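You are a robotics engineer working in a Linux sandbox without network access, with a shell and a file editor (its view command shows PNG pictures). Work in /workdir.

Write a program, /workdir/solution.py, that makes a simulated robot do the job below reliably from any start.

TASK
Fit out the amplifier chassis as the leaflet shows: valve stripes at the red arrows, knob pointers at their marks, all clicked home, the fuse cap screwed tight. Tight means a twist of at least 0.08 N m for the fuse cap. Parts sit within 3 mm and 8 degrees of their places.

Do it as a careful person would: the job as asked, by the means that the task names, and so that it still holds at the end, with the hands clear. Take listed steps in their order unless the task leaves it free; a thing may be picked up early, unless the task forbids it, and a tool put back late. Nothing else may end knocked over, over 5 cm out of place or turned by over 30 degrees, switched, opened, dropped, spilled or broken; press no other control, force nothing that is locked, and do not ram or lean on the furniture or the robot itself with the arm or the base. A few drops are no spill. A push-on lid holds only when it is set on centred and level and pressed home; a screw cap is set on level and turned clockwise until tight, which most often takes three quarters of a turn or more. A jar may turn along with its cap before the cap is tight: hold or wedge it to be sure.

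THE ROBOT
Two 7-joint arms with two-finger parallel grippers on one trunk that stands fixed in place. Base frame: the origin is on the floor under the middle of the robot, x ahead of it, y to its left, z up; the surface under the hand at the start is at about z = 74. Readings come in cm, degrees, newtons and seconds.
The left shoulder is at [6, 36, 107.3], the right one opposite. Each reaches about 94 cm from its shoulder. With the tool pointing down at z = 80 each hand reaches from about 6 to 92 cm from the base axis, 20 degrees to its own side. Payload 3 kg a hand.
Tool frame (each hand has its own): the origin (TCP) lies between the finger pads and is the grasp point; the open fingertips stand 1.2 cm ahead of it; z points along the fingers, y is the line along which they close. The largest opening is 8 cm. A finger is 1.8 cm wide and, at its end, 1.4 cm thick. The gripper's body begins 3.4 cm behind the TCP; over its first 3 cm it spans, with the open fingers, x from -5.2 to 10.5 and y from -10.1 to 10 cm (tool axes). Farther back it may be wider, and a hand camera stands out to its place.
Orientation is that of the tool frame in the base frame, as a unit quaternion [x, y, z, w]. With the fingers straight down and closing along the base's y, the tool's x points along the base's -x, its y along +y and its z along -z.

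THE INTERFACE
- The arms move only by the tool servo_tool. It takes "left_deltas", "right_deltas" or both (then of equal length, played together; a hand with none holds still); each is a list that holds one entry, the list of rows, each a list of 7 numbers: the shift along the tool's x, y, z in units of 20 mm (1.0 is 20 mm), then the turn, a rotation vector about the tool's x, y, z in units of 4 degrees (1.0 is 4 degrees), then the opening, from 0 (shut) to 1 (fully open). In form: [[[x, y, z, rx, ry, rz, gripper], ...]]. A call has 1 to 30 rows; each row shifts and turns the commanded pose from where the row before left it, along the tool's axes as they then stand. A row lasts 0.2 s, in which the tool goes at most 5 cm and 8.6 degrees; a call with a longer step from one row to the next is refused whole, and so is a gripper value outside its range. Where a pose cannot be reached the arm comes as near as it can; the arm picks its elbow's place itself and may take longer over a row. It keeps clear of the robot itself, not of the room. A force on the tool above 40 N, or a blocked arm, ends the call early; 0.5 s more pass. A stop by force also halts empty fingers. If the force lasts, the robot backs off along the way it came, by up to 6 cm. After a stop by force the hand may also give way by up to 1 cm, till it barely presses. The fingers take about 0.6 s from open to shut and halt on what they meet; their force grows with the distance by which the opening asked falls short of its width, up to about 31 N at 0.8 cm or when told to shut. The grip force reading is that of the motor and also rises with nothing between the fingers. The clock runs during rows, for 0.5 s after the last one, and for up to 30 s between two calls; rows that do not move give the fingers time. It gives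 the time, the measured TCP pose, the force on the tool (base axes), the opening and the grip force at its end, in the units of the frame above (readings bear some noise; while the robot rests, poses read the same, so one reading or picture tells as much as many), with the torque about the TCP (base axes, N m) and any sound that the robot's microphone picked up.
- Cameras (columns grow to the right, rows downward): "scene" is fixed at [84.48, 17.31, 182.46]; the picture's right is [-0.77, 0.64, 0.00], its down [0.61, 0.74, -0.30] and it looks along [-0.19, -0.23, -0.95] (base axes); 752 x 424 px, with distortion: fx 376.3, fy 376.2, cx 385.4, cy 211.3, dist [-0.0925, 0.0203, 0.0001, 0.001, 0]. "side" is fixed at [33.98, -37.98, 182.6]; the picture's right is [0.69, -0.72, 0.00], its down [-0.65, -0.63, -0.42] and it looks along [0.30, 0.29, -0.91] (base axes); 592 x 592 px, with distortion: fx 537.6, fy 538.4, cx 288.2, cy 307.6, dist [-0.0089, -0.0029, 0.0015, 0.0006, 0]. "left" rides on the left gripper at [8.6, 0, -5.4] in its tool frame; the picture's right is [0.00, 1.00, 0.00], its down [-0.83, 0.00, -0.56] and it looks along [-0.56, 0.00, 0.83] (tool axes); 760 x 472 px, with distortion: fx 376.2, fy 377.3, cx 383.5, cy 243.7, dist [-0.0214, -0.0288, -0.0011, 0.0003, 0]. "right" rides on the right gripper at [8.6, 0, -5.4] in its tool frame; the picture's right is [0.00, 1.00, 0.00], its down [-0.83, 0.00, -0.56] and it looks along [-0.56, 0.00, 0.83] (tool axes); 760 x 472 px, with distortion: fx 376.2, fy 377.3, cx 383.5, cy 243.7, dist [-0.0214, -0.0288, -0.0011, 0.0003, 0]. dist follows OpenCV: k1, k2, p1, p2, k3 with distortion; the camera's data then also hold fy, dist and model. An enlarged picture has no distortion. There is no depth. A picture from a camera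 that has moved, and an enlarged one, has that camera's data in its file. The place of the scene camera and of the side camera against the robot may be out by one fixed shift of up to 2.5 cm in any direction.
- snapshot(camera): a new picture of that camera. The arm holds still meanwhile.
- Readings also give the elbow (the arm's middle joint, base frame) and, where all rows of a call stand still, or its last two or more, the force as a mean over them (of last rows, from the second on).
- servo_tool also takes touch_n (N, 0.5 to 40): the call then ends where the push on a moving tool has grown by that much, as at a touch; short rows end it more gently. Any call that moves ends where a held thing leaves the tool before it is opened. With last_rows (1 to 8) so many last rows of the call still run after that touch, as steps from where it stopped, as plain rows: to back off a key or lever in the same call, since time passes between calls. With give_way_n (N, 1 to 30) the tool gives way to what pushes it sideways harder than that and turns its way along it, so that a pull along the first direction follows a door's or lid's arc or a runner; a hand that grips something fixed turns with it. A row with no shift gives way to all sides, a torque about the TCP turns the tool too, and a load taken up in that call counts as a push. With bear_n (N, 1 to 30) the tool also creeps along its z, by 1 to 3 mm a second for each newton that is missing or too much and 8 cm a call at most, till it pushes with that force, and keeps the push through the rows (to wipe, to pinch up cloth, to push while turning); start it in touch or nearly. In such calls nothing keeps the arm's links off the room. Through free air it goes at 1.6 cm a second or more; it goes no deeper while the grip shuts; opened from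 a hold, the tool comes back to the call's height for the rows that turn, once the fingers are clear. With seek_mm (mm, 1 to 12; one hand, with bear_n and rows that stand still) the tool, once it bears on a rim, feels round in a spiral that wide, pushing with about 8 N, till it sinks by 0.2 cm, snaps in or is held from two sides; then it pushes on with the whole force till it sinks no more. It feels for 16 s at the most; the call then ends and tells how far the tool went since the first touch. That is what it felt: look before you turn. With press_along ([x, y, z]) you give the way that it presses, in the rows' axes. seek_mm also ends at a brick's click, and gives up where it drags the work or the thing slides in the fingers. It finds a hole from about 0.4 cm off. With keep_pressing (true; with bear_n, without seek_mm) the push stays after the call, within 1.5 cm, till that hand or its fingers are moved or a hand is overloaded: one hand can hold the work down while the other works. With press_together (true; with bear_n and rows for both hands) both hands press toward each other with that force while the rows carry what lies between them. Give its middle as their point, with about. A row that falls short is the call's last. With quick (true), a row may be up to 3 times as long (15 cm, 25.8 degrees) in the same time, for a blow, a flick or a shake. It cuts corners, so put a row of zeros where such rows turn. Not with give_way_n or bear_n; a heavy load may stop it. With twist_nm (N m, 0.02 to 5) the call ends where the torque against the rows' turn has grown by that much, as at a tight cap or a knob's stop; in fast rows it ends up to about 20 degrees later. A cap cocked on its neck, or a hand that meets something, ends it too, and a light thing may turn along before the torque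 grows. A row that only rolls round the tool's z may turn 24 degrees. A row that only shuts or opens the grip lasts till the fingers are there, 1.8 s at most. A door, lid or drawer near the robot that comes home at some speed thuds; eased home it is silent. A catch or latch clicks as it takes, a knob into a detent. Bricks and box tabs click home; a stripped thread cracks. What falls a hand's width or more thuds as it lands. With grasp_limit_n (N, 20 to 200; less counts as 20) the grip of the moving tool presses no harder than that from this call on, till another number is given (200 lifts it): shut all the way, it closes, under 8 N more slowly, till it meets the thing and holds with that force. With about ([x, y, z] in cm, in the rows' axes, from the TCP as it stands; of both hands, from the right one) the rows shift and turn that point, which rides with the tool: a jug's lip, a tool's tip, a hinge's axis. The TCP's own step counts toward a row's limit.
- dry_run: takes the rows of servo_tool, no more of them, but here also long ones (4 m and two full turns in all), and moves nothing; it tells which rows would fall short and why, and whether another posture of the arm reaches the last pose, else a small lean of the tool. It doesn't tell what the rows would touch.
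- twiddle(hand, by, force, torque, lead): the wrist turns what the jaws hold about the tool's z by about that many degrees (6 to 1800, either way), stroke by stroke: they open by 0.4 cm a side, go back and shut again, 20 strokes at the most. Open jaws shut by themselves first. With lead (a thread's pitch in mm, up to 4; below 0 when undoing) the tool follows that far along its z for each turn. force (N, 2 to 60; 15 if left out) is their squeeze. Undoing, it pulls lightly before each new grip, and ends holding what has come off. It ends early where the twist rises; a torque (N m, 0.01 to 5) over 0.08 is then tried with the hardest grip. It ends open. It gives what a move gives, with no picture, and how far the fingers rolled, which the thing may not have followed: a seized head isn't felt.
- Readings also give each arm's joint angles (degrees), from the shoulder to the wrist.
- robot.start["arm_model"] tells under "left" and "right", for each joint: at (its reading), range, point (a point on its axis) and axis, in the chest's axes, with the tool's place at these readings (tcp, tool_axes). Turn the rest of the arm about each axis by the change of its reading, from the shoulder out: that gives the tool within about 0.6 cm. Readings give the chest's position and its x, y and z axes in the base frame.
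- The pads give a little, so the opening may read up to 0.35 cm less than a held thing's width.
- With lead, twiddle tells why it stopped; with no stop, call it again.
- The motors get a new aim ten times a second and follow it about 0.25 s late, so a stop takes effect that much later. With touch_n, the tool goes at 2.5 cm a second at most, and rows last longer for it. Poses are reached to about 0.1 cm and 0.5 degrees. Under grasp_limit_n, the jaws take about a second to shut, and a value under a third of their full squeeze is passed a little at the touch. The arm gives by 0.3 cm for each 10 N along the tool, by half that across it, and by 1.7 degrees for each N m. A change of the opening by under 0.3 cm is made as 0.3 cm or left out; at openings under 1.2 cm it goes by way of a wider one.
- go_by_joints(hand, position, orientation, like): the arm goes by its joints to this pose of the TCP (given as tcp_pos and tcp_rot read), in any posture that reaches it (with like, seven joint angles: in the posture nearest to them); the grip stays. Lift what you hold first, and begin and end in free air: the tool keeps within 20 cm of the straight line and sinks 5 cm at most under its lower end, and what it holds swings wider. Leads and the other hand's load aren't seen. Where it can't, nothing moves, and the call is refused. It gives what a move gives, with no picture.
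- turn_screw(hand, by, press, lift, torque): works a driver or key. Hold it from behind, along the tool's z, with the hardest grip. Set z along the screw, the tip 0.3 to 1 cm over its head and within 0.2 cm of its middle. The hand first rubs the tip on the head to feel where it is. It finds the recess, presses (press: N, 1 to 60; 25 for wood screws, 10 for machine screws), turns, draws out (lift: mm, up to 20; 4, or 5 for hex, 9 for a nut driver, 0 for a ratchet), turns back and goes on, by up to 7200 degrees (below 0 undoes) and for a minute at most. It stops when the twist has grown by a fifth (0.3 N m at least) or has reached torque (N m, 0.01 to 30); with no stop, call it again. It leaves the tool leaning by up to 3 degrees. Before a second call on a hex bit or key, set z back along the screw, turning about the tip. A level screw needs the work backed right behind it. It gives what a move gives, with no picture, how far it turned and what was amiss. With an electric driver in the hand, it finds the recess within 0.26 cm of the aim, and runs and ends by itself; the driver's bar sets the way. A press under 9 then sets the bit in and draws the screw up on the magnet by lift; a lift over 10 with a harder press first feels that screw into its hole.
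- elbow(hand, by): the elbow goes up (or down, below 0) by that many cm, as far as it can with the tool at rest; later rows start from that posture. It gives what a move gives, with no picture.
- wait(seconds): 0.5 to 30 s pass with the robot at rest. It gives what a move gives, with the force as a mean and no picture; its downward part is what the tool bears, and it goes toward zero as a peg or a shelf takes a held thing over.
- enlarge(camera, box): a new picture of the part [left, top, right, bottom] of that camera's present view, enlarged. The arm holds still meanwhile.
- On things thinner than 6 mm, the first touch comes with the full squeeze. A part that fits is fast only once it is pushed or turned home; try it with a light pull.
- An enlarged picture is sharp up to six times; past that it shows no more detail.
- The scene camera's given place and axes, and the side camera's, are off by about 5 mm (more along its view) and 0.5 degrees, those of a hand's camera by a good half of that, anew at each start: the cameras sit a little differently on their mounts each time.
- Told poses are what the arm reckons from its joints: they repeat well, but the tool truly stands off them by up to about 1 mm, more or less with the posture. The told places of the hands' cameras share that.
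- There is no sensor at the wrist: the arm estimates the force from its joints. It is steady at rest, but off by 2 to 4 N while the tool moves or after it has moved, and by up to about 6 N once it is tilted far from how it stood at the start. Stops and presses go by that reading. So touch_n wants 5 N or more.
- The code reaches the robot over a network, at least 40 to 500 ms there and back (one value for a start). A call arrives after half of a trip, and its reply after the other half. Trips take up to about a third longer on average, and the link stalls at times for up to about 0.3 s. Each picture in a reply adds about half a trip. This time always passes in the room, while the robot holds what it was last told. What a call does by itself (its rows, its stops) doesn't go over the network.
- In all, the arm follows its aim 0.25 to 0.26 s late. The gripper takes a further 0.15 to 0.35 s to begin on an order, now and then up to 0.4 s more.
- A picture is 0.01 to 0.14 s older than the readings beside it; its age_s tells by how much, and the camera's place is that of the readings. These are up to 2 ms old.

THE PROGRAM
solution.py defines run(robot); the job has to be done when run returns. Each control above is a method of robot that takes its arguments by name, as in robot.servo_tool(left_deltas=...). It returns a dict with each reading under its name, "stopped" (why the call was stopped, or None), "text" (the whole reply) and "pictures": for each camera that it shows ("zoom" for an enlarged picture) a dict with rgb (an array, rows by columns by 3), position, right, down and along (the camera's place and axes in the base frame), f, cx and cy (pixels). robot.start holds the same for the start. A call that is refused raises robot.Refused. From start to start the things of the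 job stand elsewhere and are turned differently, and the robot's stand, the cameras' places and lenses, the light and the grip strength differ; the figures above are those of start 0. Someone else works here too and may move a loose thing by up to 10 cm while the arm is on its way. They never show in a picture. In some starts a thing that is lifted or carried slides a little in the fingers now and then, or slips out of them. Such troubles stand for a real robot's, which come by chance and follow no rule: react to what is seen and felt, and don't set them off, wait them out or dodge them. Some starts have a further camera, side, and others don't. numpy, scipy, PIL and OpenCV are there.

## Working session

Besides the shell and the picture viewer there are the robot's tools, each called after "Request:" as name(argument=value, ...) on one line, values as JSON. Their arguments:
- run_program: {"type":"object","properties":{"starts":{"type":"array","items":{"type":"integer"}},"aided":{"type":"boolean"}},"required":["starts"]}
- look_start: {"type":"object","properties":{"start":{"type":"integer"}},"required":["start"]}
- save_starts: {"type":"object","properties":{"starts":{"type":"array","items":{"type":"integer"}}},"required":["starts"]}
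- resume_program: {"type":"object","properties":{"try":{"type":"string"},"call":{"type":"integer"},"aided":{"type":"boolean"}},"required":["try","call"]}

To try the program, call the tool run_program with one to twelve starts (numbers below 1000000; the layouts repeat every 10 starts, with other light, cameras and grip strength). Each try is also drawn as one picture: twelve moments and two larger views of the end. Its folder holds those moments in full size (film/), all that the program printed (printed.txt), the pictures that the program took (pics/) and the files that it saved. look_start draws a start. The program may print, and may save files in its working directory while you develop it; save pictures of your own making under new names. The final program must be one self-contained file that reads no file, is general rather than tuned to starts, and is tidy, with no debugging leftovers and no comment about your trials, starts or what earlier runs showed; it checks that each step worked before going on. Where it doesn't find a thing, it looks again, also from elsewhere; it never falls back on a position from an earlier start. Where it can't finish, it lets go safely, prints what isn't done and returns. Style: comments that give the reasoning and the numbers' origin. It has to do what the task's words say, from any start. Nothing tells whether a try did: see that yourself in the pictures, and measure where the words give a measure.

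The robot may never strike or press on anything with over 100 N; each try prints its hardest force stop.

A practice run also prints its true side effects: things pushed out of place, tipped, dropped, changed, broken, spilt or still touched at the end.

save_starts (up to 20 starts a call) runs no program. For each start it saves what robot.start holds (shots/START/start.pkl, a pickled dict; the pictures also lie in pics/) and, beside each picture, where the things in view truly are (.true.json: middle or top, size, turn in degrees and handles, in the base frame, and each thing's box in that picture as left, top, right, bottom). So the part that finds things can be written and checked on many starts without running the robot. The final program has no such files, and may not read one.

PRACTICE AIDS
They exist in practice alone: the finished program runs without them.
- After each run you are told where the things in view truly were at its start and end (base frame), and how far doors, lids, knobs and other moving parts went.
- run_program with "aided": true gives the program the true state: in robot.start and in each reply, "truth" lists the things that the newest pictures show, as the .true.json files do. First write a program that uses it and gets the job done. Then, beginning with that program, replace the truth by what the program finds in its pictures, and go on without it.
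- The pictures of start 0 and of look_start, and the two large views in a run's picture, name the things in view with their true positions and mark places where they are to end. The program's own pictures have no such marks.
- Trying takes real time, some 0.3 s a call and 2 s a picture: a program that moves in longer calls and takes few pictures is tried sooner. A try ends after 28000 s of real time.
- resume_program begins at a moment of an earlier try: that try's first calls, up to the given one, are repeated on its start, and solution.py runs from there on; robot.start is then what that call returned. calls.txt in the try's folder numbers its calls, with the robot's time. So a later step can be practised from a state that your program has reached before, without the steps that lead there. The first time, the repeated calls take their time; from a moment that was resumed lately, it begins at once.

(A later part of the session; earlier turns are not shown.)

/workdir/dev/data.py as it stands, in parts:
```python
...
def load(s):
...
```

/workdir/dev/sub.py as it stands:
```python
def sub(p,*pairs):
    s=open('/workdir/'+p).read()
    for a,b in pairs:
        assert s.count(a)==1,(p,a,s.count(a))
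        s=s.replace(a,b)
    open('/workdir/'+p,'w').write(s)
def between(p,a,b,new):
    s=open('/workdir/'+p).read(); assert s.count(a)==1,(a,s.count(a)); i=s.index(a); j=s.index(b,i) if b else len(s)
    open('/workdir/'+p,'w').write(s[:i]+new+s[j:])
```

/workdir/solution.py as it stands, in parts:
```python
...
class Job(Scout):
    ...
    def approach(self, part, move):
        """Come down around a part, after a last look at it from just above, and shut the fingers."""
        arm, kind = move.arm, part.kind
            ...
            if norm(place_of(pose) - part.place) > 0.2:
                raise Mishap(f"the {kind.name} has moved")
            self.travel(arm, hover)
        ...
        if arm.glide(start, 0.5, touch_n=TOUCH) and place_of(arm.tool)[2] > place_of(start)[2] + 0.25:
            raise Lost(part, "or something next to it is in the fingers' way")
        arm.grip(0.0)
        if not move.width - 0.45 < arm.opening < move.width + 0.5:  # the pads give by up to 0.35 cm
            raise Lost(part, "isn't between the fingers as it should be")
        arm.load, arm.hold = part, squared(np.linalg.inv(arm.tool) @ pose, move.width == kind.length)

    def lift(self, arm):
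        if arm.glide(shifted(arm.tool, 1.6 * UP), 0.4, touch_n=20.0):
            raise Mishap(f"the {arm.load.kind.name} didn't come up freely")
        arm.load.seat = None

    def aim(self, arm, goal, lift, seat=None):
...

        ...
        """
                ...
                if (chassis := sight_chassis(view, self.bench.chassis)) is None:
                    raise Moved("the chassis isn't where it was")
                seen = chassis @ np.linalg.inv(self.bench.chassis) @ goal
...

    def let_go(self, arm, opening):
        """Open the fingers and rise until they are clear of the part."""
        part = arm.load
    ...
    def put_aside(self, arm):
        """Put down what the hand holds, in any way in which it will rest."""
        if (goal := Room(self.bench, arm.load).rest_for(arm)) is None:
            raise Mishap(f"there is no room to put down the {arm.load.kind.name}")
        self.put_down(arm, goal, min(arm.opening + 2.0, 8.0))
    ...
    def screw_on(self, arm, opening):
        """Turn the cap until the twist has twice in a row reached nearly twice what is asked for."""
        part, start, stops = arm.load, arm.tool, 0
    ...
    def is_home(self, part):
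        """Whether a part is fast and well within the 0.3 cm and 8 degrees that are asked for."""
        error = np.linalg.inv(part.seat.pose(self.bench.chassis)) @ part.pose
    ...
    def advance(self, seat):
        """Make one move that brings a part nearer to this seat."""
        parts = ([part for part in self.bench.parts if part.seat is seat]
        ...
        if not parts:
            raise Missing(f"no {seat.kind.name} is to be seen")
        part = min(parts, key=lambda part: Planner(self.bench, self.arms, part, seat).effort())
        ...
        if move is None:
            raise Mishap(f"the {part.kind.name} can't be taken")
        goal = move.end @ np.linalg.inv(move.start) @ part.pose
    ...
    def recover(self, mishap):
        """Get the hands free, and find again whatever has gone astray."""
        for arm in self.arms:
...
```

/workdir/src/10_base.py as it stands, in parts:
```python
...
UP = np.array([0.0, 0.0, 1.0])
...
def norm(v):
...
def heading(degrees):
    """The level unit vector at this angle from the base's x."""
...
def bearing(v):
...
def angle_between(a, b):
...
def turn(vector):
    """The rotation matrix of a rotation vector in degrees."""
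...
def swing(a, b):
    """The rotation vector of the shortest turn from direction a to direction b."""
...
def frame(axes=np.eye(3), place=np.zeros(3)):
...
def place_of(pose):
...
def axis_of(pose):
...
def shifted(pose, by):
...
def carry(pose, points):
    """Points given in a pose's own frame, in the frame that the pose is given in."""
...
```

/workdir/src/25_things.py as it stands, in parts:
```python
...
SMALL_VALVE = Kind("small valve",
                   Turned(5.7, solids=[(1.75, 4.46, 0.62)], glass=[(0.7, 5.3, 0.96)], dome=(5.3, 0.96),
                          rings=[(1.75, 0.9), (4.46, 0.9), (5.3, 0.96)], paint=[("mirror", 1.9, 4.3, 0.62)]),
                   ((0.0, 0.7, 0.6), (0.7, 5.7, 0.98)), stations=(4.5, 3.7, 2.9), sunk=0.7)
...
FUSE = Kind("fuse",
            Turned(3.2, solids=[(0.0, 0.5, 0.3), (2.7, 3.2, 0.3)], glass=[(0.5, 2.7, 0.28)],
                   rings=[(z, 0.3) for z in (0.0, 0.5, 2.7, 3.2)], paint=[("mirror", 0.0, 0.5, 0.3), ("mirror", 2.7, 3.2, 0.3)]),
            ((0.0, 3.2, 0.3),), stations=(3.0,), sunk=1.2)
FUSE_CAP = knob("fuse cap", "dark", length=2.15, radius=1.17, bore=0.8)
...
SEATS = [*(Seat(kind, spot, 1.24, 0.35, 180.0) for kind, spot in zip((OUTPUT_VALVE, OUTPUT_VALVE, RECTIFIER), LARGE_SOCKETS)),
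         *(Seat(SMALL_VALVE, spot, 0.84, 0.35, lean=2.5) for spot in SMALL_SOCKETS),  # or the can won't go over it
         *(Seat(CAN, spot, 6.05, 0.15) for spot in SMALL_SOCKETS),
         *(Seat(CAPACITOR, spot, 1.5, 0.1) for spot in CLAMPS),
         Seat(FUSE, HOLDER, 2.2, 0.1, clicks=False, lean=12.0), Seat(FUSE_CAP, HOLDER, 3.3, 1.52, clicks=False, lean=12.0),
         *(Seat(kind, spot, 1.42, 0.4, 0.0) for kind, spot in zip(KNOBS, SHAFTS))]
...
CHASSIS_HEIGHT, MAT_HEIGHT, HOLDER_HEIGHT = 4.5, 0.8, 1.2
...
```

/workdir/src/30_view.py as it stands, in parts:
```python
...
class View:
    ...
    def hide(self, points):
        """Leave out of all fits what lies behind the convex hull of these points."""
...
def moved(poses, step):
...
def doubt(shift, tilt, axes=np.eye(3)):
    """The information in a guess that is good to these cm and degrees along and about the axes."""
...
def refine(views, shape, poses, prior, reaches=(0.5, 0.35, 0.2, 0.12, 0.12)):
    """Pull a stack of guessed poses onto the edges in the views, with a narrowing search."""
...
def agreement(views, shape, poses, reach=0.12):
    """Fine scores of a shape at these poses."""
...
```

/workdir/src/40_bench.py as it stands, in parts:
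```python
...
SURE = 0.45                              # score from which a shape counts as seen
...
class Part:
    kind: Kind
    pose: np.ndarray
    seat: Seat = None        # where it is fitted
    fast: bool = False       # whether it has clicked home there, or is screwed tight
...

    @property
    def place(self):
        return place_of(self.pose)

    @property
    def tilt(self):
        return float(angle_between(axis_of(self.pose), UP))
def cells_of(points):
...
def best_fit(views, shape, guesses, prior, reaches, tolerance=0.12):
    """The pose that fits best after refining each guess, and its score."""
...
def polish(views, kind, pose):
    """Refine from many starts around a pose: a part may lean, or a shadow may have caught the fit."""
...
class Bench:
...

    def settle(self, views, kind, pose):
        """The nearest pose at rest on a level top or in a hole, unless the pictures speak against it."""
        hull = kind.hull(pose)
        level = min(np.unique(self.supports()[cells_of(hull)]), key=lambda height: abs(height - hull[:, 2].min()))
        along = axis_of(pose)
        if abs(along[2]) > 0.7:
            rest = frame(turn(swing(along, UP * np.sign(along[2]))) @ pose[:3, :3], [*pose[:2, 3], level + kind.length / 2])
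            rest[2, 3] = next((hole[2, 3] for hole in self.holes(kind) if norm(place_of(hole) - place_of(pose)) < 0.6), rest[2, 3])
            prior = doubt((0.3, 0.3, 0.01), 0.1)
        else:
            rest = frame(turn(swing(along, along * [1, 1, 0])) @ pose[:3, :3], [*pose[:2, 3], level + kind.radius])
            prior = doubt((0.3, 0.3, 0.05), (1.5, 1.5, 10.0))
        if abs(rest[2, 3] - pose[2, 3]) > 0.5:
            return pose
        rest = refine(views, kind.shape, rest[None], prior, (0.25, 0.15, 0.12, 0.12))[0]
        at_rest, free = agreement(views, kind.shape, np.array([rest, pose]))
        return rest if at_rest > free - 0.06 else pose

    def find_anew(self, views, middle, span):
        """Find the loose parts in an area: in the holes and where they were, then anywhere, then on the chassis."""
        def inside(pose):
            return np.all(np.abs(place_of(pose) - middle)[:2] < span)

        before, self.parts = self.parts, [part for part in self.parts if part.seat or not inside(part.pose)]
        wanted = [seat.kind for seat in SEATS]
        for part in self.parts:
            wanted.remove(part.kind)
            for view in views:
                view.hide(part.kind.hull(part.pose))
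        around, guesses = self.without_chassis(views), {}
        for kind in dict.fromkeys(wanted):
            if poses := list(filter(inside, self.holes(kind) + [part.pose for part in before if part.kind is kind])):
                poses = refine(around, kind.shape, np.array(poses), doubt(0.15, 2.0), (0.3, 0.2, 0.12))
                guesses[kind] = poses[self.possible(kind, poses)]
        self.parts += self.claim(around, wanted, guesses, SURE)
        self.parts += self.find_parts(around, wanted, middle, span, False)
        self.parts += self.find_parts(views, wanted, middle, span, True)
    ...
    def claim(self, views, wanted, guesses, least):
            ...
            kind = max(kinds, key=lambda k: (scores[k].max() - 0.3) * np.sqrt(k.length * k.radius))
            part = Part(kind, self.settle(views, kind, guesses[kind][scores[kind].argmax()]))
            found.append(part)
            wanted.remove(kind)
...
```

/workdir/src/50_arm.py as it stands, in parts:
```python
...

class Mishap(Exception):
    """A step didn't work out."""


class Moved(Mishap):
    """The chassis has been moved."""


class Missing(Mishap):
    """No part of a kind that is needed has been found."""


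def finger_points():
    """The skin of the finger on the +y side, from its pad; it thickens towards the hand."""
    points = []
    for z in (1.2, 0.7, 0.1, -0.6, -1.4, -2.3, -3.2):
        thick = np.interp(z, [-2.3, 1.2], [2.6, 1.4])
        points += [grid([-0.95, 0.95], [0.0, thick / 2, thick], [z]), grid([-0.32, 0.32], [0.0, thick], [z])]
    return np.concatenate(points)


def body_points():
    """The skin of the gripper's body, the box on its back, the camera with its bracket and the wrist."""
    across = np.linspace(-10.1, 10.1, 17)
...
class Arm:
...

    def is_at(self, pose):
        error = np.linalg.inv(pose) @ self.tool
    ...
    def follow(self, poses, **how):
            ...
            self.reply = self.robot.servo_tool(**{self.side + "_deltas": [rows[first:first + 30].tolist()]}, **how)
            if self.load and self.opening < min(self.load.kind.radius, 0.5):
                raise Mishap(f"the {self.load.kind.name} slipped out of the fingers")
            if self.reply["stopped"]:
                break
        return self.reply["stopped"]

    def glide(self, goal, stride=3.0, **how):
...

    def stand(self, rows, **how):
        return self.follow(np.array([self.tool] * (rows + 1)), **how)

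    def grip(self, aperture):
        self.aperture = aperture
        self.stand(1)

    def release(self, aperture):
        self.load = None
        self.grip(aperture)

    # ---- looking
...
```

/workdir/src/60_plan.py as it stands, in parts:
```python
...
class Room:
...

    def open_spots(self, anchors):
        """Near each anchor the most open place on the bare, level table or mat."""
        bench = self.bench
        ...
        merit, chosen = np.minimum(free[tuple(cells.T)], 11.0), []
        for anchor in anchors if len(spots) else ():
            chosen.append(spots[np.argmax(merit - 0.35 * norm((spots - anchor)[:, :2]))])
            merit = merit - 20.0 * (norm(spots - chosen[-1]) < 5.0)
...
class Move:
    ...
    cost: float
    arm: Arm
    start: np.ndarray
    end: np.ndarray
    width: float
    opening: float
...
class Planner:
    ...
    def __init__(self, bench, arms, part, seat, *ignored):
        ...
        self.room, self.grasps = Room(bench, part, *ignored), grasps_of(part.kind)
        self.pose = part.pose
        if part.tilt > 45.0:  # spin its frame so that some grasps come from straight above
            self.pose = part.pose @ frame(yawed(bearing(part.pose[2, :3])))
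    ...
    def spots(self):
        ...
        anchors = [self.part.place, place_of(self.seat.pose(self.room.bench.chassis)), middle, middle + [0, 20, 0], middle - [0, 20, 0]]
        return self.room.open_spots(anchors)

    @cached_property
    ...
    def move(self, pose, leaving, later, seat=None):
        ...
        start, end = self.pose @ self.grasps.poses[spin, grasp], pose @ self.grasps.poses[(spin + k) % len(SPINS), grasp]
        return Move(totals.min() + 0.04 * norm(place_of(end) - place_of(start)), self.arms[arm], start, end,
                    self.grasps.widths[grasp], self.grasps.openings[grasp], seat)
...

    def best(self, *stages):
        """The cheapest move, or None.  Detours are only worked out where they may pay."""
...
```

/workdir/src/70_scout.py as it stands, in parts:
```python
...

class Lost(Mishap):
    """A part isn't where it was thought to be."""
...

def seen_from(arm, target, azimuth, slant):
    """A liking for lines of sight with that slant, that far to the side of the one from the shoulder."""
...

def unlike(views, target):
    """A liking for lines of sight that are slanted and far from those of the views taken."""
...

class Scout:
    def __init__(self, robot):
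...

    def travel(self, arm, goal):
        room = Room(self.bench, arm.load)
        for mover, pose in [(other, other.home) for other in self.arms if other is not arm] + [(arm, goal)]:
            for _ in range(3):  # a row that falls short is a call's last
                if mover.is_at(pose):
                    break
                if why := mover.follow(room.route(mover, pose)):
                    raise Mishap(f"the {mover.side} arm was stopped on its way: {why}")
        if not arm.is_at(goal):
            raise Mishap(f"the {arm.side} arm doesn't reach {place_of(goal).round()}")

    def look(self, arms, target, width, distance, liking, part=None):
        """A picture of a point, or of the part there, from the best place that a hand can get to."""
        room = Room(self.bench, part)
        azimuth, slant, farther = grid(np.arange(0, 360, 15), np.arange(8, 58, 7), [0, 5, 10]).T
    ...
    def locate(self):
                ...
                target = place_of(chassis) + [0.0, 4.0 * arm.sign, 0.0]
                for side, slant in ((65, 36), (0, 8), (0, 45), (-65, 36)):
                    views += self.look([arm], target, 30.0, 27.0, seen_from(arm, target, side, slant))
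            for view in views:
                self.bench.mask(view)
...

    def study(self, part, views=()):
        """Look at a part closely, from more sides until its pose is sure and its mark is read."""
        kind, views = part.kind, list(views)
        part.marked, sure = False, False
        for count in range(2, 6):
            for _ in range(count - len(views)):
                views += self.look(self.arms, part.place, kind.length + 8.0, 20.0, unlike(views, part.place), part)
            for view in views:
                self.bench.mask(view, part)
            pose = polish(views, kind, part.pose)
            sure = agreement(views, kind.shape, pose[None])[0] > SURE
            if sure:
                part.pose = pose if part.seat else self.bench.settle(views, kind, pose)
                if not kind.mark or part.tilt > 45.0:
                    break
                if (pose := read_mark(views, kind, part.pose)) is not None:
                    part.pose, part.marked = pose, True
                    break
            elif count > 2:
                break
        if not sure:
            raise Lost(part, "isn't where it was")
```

```bash
cd /workdir && python3 - <<'E'
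exec(open('dev/sub.py').read())
between('src/50_arm.py','class Mishap(Exception):','def finger_points','''class Mishap(Exception):
    """A step didn't work out.  With a place, things there may not be as they were thought to be."""

    def __init__(self, why, place=None):
        super().__init__(why)
        self.place = place


class Moved(Mishap):
    """The chassis has been moved."""


class Missing(Mishap):
    """No part of a kind that is needed has been found."""


def lost(part, why):
    """The mishap of a part that isn't where it was thought to be."""
    part.seat, part.fast = None, False
    return Mishap(f"the {part.kind.name} {why}", part.place)


''')
sub('src/50_arm.py',
('''    def is_at(self, pose):''','''    @property
    def wound(self):
        """Whether joints 1 and 3, which line up when the upper arm is upright, have turned far against each other."""
        return abs(self.reply[self.side + "_joint angles"][2]) > 80.0

    def is_at(self, pose):'''),
('''            if self.load and self.opening < min(self.load.kind.radius, 0.5):
                raise Mishap(f"the {self.load.kind.name} slipped out of the fingers")
            if self.reply["stopped"]:
                break
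        return self.reply["stopped"]
''','''            self.check_load()
            if self.reply["stopped"]:
                break
        return self.reply["stopped"]

    def check_load(self):
        if self.load and (self.opening < self.load.kind.radius or "left the tool" in (self.reply["stopped"] or "")):
            part, self.load = self.load, None
            part.pose = self.tool @ self.hold
            raise lost(part, "slipped out of the fingers")
'''),
('''    def stand(self, rows, **how):
        return self.follow(np.array([self.tool] * (rows + 1)), **how)

    def grip(self, aperture):
        self.aperture = aperture
        self.stand(1)

    def release(self, aperture):
        self.load = None
        self.grip(aperture)
''','''    def unwind(self):
        """Rise well above the bench and go home by the joints, into the posture of the start."""
        self.glide(shifted(self.tool, max(102.0 - self.tool[2, 3], 0.0) * UP), 2.0)
        for _ in range(2):
            try:
                self.reply = self.robot.go_by_joints(hand=self.side, position=place_of(self.home).tolist(),
                                                     orientation=Rotation.from_matrix(self.home[:3, :3]).as_quat().tolist(),
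                                                     like=self.robot.start[self.side + "_joint angles"])
                return self.check_load()
            except self.robot.Refused:
                self.glide(self.home)

    def grip(self, aperture):
        self.aperture = aperture
        self.follow(np.array([self.tool] * 2))
'''))

between('src/40_bench.py','    def settle(self','    def find_anew','''    def settle(self, views, kind, pose):
        """The nearest pose at rest on a level top, in a hole or on a seat, unless the pictures speak against it."""
        hull = kind.hull(pose)
        level = min(np.unique(self.supports()[cells_of(hull)]), key=lambda height: abs(height - hull[:, 2].min()))
        along = axis_of(pose)
        if abs(along[2]) > 0.7:
            rest = frame(turn(swing(along, UP * np.sign(along[2]))) @ pose[:3, :3], [*pose[:2, 3], level + kind.length / 2])
            homes = self.holes(kind) + [seat.pose(self.chassis) for seat in SEATS if seat.kind is kind]
            rest[2, 3] = next((home[2, 3] for home in homes if norm(place_of(home) - place_of(pose)) < 0.6), rest[2, 3])
            prior = doubt((0.3, 0.3, 0.01), 0.1)
        else:
            rest = frame(turn(swing(along, along * [1, 1, 0])) @ pose[:3, :3], [*pose[:2, 3], level + kind.radius])
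            prior = doubt((0.3, 0.3, 0.05), (1.5, 1.5, 10.0))
        if abs(rest[2, 3] - pose[2, 3]) > 0.5:
            return pose
        rest = refine(views, kind.shape, rest[None], prior, (0.25, 0.15, 0.12, 0.12))[0]
        at_rest, free = agreement(views, kind.shape, np.array([rest, pose]))
        return rest if at_rest > free - 0.06 else pose

    def put(self, part, pose):
        """Note a part's pose, and with it the seat that the part is at, if any."""
        part.pose = pose
        part.seat = next((seat for seat in SEATS if seat.kind is part.kind and part.tilt < 15.0
                          and norm(place_of(seat.pose(self.chassis)) - part.place) < 0.9), None)
        part.fast = part.fast and part.seat is not None

''')
sub('src/40_bench.py',
('''            part = Part(kind, self.settle(views, kind, guesses[kind][scores[kind].argmax()]))
''','''            part = Part(kind)
            self.put(part, self.settle(views, kind, guesses[kind][scores[kind].argmax()]))
'''),
('''    pose: np.ndarray
    seat: Seat = None ''','''    pose: np.ndarray = None
    seat: Seat = None '''),
('''        around, guesses = self.without_chassis(views), {}
        for kind in dict.fromkeys(wanted):
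            if poses := list(filter(inside, self.holes(kind) + [part.pose for part in before if part.kind is kind])):
                poses = refine(around, kind.shape, np.array(poses), doubt(0.15, 2.0), (0.3, 0.2, 0.12))
                guesses[kind] = poses[self.possible(kind, poses)]
        self.parts += self.claim(around, wanted, guesses, SURE)
''','''        around = self.without_chassis(views)
        for floor, likely in ((self.table + MAT_HEIGHT + HOLDER_HEIGHT, self.holes),
                              (0.0, lambda kind: [part.pose for part in before if part.kind is kind])):
            guesses = {}
            for view in around:
                view.floor = floor
            for kind in dict.fromkeys(wanted):
                if poses := list(filter(inside, likely(kind))):
                    poses = refine(around, kind.shape, np.array(poses), doubt(0.15, 2.0), (0.3, 0.2, 0.12))
                    guesses[kind] = poses[self.possible(kind, poses)]
            self.parts += self.claim(around, wanted, guesses, SURE)
'''))

between('src/70_scout.py','class Lost(Mishap):','def seen_from','')
between('src/70_scout.py','def unlike(','class Scout','''def unlike(views, part):
    """A liking for lines of sight that are slanted, far from those of the views taken, and show a lying part's ends."""
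    taken = [place_of(view.camera) - part.place for view in views]
    ends = 4.0 * (part.kind.topsy and part.tilt > 45.0)
    return lambda rays: (np.min([np.full(len(rays), 65.0)] + [angle_between(rays, ray) for ray in taken], axis=0) / 14.0
                         - np.abs(angle_between(rays, UP) - 36.0) / 20.0 + ends * np.abs(rays @ axis_of(part.pose)).clip(0.0, 0.55))


''')
between('src/70_scout.py','    def travel(self','    def look(self','''    def travel(self, arm, goal):
        room = Room(self.bench, arm.load)
        for mover, pose in [(other, other.home) for other in self.arms if other is not arm] + [(arm, goal)]:
            for attempt in range(4):  # a row that falls short is a call's last
                if mover.is_at(pose):
                    break
                if mover.wound or attempt == 2:
                    mover.unwind()
                if why := mover.follow(room.route(mover, pose)):
                    raise Mishap(f"the {mover.side} arm was stopped on its way: {why}", place_of(mover.tool))
        if not arm.is_at(goal):
            raise Mishap(f"the {arm.side} arm doesn't reach {place_of(goal).round()}")

''')
sub('src/70_scout.py',
('''                for side, slant in ((65, 36), (0, 8), (0, 45), (-65, 36)):
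                    views += self.look([arm], target, 30.0, 27.0, seen_from(arm, target, side, slant))
''','''                # Only views from different distances tell an error along the camera's axis from one of height.
                for side, slant, distance in ((65, 36, 21), (0, 8, 42), (0, 45, 32), (-65, 36, 21)):
                    views += self.look([arm], target, 30.0, distance, seen_from(arm, target, side, slant))
'''))
between('src/70_scout.py','    def study(self',None,'''    def study(self, part, views=()):
        """Look at a part closely, from more sides until its pose and its right end are sure and its mark is read."""
        kind, views = part.kind, list(views)
        part.marked, sure = False, False
        for count in range(2, 6):
            for _ in range(count - len(views)):
                views += self.look(self.arms, part.place, kind.length + 8.0, 20.0, unlike(views, part), part)
            for view in views:
                self.bench.mask(view, part)
            flips = (0.0, 180.0) if kind.topsy and not part.seat else (0.0,)
            poses = np.array([polish(views, kind, part.pose @ frame(turn([flip, 0.0, 0.0]))) for flip in flips])
            scores = agreement(views, kind.shape, poses)
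            sure = scores.max() > SURE and (part.seat or self.bench.possible(kind, poses)[scores.argmax()])
            if sure:
                self.bench.put(part, self.bench.settle(views, kind, poses[scores.argmax()]))
                if len(flips) > 1 and np.ptp(scores) < 0.06:
                    continue
                if not kind.mark or part.tilt > 45.0:
                    break
                if (pose := read_mark(views, kind, part.pose)) is not None:
                    part.pose, part.marked = pose, True
                    break
            elif count > 2:
                break
        if not sure:
            raise lost(part, "isn't where it was")
''')
E
cat > src/80_job.py <<'E'


# ---------------------------------------------------------------------------------------------
# The job
# ---------------------------------------------------------------------------------------------

MOVES = 10               # tries for one seat; a lying part takes three moves when all goes well
TOUCH = 7.0              # a push that counts as a touch; the force reading drifts by up to 4 N
PRESS = 33.0             # push fits take up to 30 N, and the arm backs off at 40
# Where a part is tried, around its aim, if it meets a rim.
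PROBES = np.r_[np.zeros((1, 3)), 0.12 * heading(np.arange(0.0, 360.0, 60.0)), 0.24 * heading(np.arange(18.0, 360.0, 36.0))]


def squared(hold, endwise):
    """A part's pose in the tool's frame once the pads have centred it and, by its sides, turned it flat to them."""
    along = axis_of(hold) * [1, endwise, 1]
    return frame(turn(swing(axis_of(hold), along)) @ hold[:3, :3], place_of(hold) * [1, 0, 1])


class Job(Scout):

    # ---- taking and leaving

    def approach(self, part, move):
        """Come down around a part, after a last look at it from just above, and shut the fingers."""
        arm, kind = move.arm, part.kind
        rise = kind.hull(part.pose)[:, 2].max() + 1.5 - carry(move.start, fingers(move.opening))[:, 2].min()
        hover = shifted(move.start, max(rise, 3.5) * UP)
        arm.aperture = move.opening
        self.travel(arm, hover)
        view = arm.picture(part.place, kind.length + 6.0)
        self.bench.mask(view, part)
        pose, score = best_fit([view], kind.shape, part.pose[None], doubt((0.15, 0.15, 0.03), 0.5), (0.3, 0.2, 0.12))
        if score < SURE or norm(place_of(pose) - part.place) > 0.25:
            pose = part.pose
            self.study(part)
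            if norm(place_of(pose) - part.place) > 0.2 or angle_between(axis_of(pose), axis_of(part.pose)) > 5.0:
                raise Mishap(f"the {kind.name} has moved")
            self.travel(arm, hover)
        start = shifted(move.start, place_of(pose) - place_of(move.pose))
        arm.glide(shifted(start, 3.0 * UP))
        if arm.glide(start, 0.3, touch_n=TOUCH) and arm.tool[2, 3] > start[2, 3] + 0.35:
            raise lost(part, "or something next to it is in the fingers' way")
        arm.grip(0.0)
        endwise = move.width == kind.length
        if abs(arm.opening - move.width) > 0.5 + 0.2 * endwise or arm.opening < kind.radius:  # the pads give by up to 0.35 cm
            arm.grip(move.opening)
            raise lost(part, "isn't between the fingers as it should be")
        arm.load, arm.hold = part, squared(np.linalg.inv(arm.tool) @ pose, endwise)

    def lift(self, arm, opening):
        part = arm.load
        if arm.glide(shifted(arm.tool, 1.6 * UP), 0.4, touch_n=20.0):
            self.let_go(arm, opening)
            raise lost(part, "didn't come up freely")
        part.seat, part.fast = None, False

    def aim(self, arm, goal, lift, seat=None):
        """Hold the part that high over its goal, going by a picture of it in the fingers.

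        Gives the tool's pose for the goal itself.  Where the chassis shows in the same picture,
        the errors of the arm and of the camera's mount drop out.
        """
        kind = arm.load.kind
        self.travel(arm, shifted(goal @ np.linalg.inv(arm.hold), lift * UP))
        view = arm.picture(place_of(arm.tool @ arm.hold) - 0.25 * kind.length * UP, kind.length + 9.0)
        pose, score = fit_held(view, kind, arm.tool @ arm.hold)
        arm.hold = np.linalg.inv(arm.tool) @ pose
        if seat:
            self.bench.mask(view, arm.load)
            view.hide(kind.hull(pose))
            if (chassis := sight_chassis(view, self.bench.chassis)) is None:
                raise Moved("the chassis isn't where it was")
            goal = chassis @ np.linalg.inv(self.bench.chassis) @ goal
        return goal @ np.linalg.inv(arm.hold)

    def let_go(self, arm, opening):
        """Open the fingers and rise until they are clear of the part."""
        part, arm.load = arm.load, None
        self.bench.put(part, arm.tool @ arm.hold)
        arm.grip(opening)
        rise = part.kind.hull(part.pose)[:, 2].max() + 1.5 - carry(arm.tool, fingers(opening))[:, 2].min()
        arm.glide(shifted(arm.tool, max(rise, 3.5) * UP), 1.0)

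    def put_down(self, arm, goal, opening):
        tool = self.aim(arm, goal, 1.5)
        # Short rows keep the touch light, although the stop takes effect 0.25 s late.
        arm.glide(shifted(tool, -0.9 * UP), 0.085, touch_n=5.0)
        self.let_go(arm, opening)

    def put_aside(self, arm):
        """Put down what the hand holds, in any way in which it will rest."""
        if (goal := Room(self.bench, arm.load).rest_for(arm)) is None:
            raise Mishap(f"there is no room to put down the {arm.load.kind.name}")
        self.put_down(arm, goal, min(arm.opening + 2.0, 8.0))

    # ---- fitting

    def press(self, arm, tool, seat):
        """Push the part straight down, lightly until it is well in its seat.  Tells whether it went home."""
        deep = shifted(tool, 1.1 * UP)
        if arm.tool[2, 3] > deep[2, 3] + 0.4 and arm.glide(deep, 0.1, touch_n=TOUCH):
            return False
        # The arm gives by 0.03 cm for each N, so it has to aim that much deeper.
        arm.glide(shifted(tool, -1.5 * UP), 0.11, touch_n=PRESS if seat.clicks else TOUCH)
        return arm.heard("snap") if seat.clicks else arm.tool[2, 3] < tool[2, 3] + 0.5

    def insert(self, arm, goal, seat):
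        """Try the part at its aim and then around it.  It is lifted in between, as sliding on a rim would tilt it."""
        mouth = seat.mouth - seat.depth
        tool = self.aim(arm, goal, mouth + 1.3, seat)
        for probe in PROBES:
            arm.glide(shifted(tool, probe + (mouth + 0.45) * UP), 0.5)
            if self.press(arm, shifted(tool, probe), seat):
                return
            arm.glide(frame(arm.tool[:3, :3], [*arm.tool[:2, 3], tool[2, 3] + mouth + 0.7]), 0.5)
        raise Mishap(f"the {seat.kind.name} didn't go into its seat")

    def screw_on(self, arm):
        """Turn the cap until the twist has twice in a row reached nearly twice what is asked for."""
        part, start, stops = arm.load, arm.tool, 0
        arm.load = None
        for _ in range(30):  # the thread takes about two turns, or 16 strokes
            arm.reply = arm.robot.twiddle(hand=arm.side, by=45.0, force=15.0, torque=0.15, lead=1.5)
            stops = stops + 1 if "twist" in (arm.reply["stopped"] or "") else 0
            arm.aperture = arm.opening
            start[2, 3] = arm.tool[2, 3]
            arm.glide(start)
            if stops == 2:
                break
        arm.load = part
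        return stops == 2

    def install(self, arm, goal, move):
        part, seat = arm.load, move.seat
        if part.seat:  # it only has to be turned, set upright or pressed
            tool = goal @ np.linalg.inv(arm.hold)
            arm.glide(frame(tool[:3, :3], [*tool[:2, 3], arm.tool[2, 3]]), 0.5)
            part.fast = part.fast and not arm.heard("pop")
            part.fast = self.press(arm, tool, seat) or part.fast
        else:
            self.insert(arm, goal, seat)
            part.fast = True
        if seat.kind is FUSE_CAP:
            part.fast = self.screw_on(arm)
        self.let_go(arm, move.opening)
        if not (part.fast and seat.kind is FUSE_CAP):  # black on black, it is better felt than seen
            self.study(part, [arm.picture(part.place, part.kind.length + 6.0)])

    def is_home(self, part):
        """Whether a part is fast and well within the 0.3 cm and 8 degrees that are asked for."""
        if not part.fast:
            return False
        error = np.linalg.inv(part.seat.pose(self.bench.chassis)) @ part.pose
        return (norm(error[:2, 3]) < 0.25 and abs(error[2, 3]) < 0.4 and part.tilt < part.seat.lean
                and (not part.kind.mark or part.marked and abs(bearing(error[:3, 0])) < 5.0))

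    def is_done(self, seat):
        return any(part.seat is seat and self.is_home(part) for part in self.bench.parts)

    def choose(self, seat):
        """The part for a seat and its next move, or else a move that gets a neighbour out of its way."""
        parts = ([part for part in self.bench.parts if part.seat is seat]
                 or [part for part in self.bench.parts if part.kind is seat.kind and not part.seat])
        if not parts:
            raise Missing(f"no {seat.kind.name} is to be seen")
        part = min(parts, key=lambda part: Planner(self.bench, self.arms, part, seat).effort())
        if not part.seat:
            self.study(part)
        if move := Planner(self.bench, self.arms, part, seat).best():
            return part, move
        neighbours = [other for other in self.bench.parts if other is not part and not other.seat and norm(other.place - part.place) < 15.0]
        for other in sorted(neighbours, key=lambda other: Planner(self.bench, self.arms, part, seat, other).effort() + 0.1 * norm(other.place - part.place)):
            self.study(other)
            if move := Planner(self.bench, self.arms, other, next(s for s in SEATS if s.kind is other.kind)).away_from(part.place):
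                return other, move
        raise Mishap(f"the {part.kind.name} can't be taken")

    def advance(self, seat):
        """Make one move that brings a part nearer to this seat."""
        part, move = self.choose(seat)
        goal = move.end @ np.linalg.inv(move.start) @ move.pose
        self.approach(part, move)
        if not (move.seat and part.seat is move.seat):
            self.lift(move.arm, move.opening)
        if move.seat:
            self.install(move.arm, goal, move)
        else:
            self.put_down(move.arm, goal, move.opening)

    def recover(self, mishap):
        """Get the hands free, and find again whatever has gone astray."""
        for arm in self.arms:
            if arm.load:
                self.put_aside(arm)
        if isinstance(mishap, Moved):
            self.locate()
        if isinstance(mishap, (Missing, Moved)):
            self.survey()
        elif mishap.place is not None:
            self.search_near(mishap.place)

    def attempt(self, step, *arguments):
        """Take a step, and if it goes wrong put things in order again, as far as that can be done."""
        for _ in range(4):
            try:
                return step(*arguments)
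            except Mishap as mishap:
                print(f"Trouble: {mishap}.")
                step, arguments = self.recover, [mishap]

    def fit(self, seat):
        covered = [other for other in SEATS[:SEATS.index(seat)] if other.spot == seat.spot]
        for _ in range(MOVES):
            if self.is_done(seat) or not all(map(self.is_done, covered)) or any(arm.load for arm in self.arms):
                break
            self.attempt(self.advance, seat)

    def inspect(self):
        """Look again at each part that shows: fitting its neighbours may have disturbed it."""
        for part in sorted(self.bench.parts, key=lambda part: -part.place[1]):
            if part.fast and part.kind not in (SMALL_VALVE, FUSE, FUSE_CAP):
                self.attempt(self.study, part)

    def finish(self):
        """Bring both hands clear of the work, and tell what isn't done."""
        for arm in self.arms:
            if arm.load:
                self.attempt(self.put_aside, arm)
            self.attempt(self.travel, arm, arm.home)
        for number, seat in enumerate(SEATS, 1):
            if not self.is_done(seat):
                print(f"Not done: step {number}, the {seat.kind.name}.")


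def run(robot):
    job = Job(robot)
    try:
        job.locate()
        job.survey()
        for _ in range(3):
            for seat in SEATS:
                job.fit(seat)
            job.inspect()
            if all(map(job.is_done, SEATS)):
                break
    except Mishap as mishap:
        print(f"Trouble: {mishap}.")
    job.finish()
E
python3 - <<'E'
exec(open('/workdir/dev/sub.py').read())
sub('src/60_plan.py',
('''    arm: Arm
    start: np.ndarray
''','''    arm: Arm
    pose: np.ndarray         # of the part, as it was planned for
    start: np.ndarray
'''),
('self.arms[arm], start, end,','self.arms[arm], self.part.pose, start, end,'),
('''        return self.room.open_spots(anchors)
''','''        return self.room.open_spots(anchors, self.shunned)
'''),
('''        self.pose = part.pose
        if part''','''        self.pose, self.shunned = part.pose, None
        if part'''),
('''    def open_spots(self, anchors):
        """Near each anchor the most open place on the bare, level table or mat."""''','''    def open_spots(self, anchors, shunned=None):
        """Near each anchor the most open place on the bare, level table or mat, out of a hand's way from a shunned place."""'''),
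('''        for anchor in anchors if len(spots) else ():
''','''        if shunned is not None:
            merit = merit - 40.0 * (norm(spots - shunned) < 16.0)
        for anchor in anchors if len(spots) else ():
'''),
('''    def best(self, *stages):''','''    def away_from(self, place):
        self.shunned = place
        return self.best(self.upright, self.lying)

    def best(self, *stages):'''))
E
```

```text
(no output)
```

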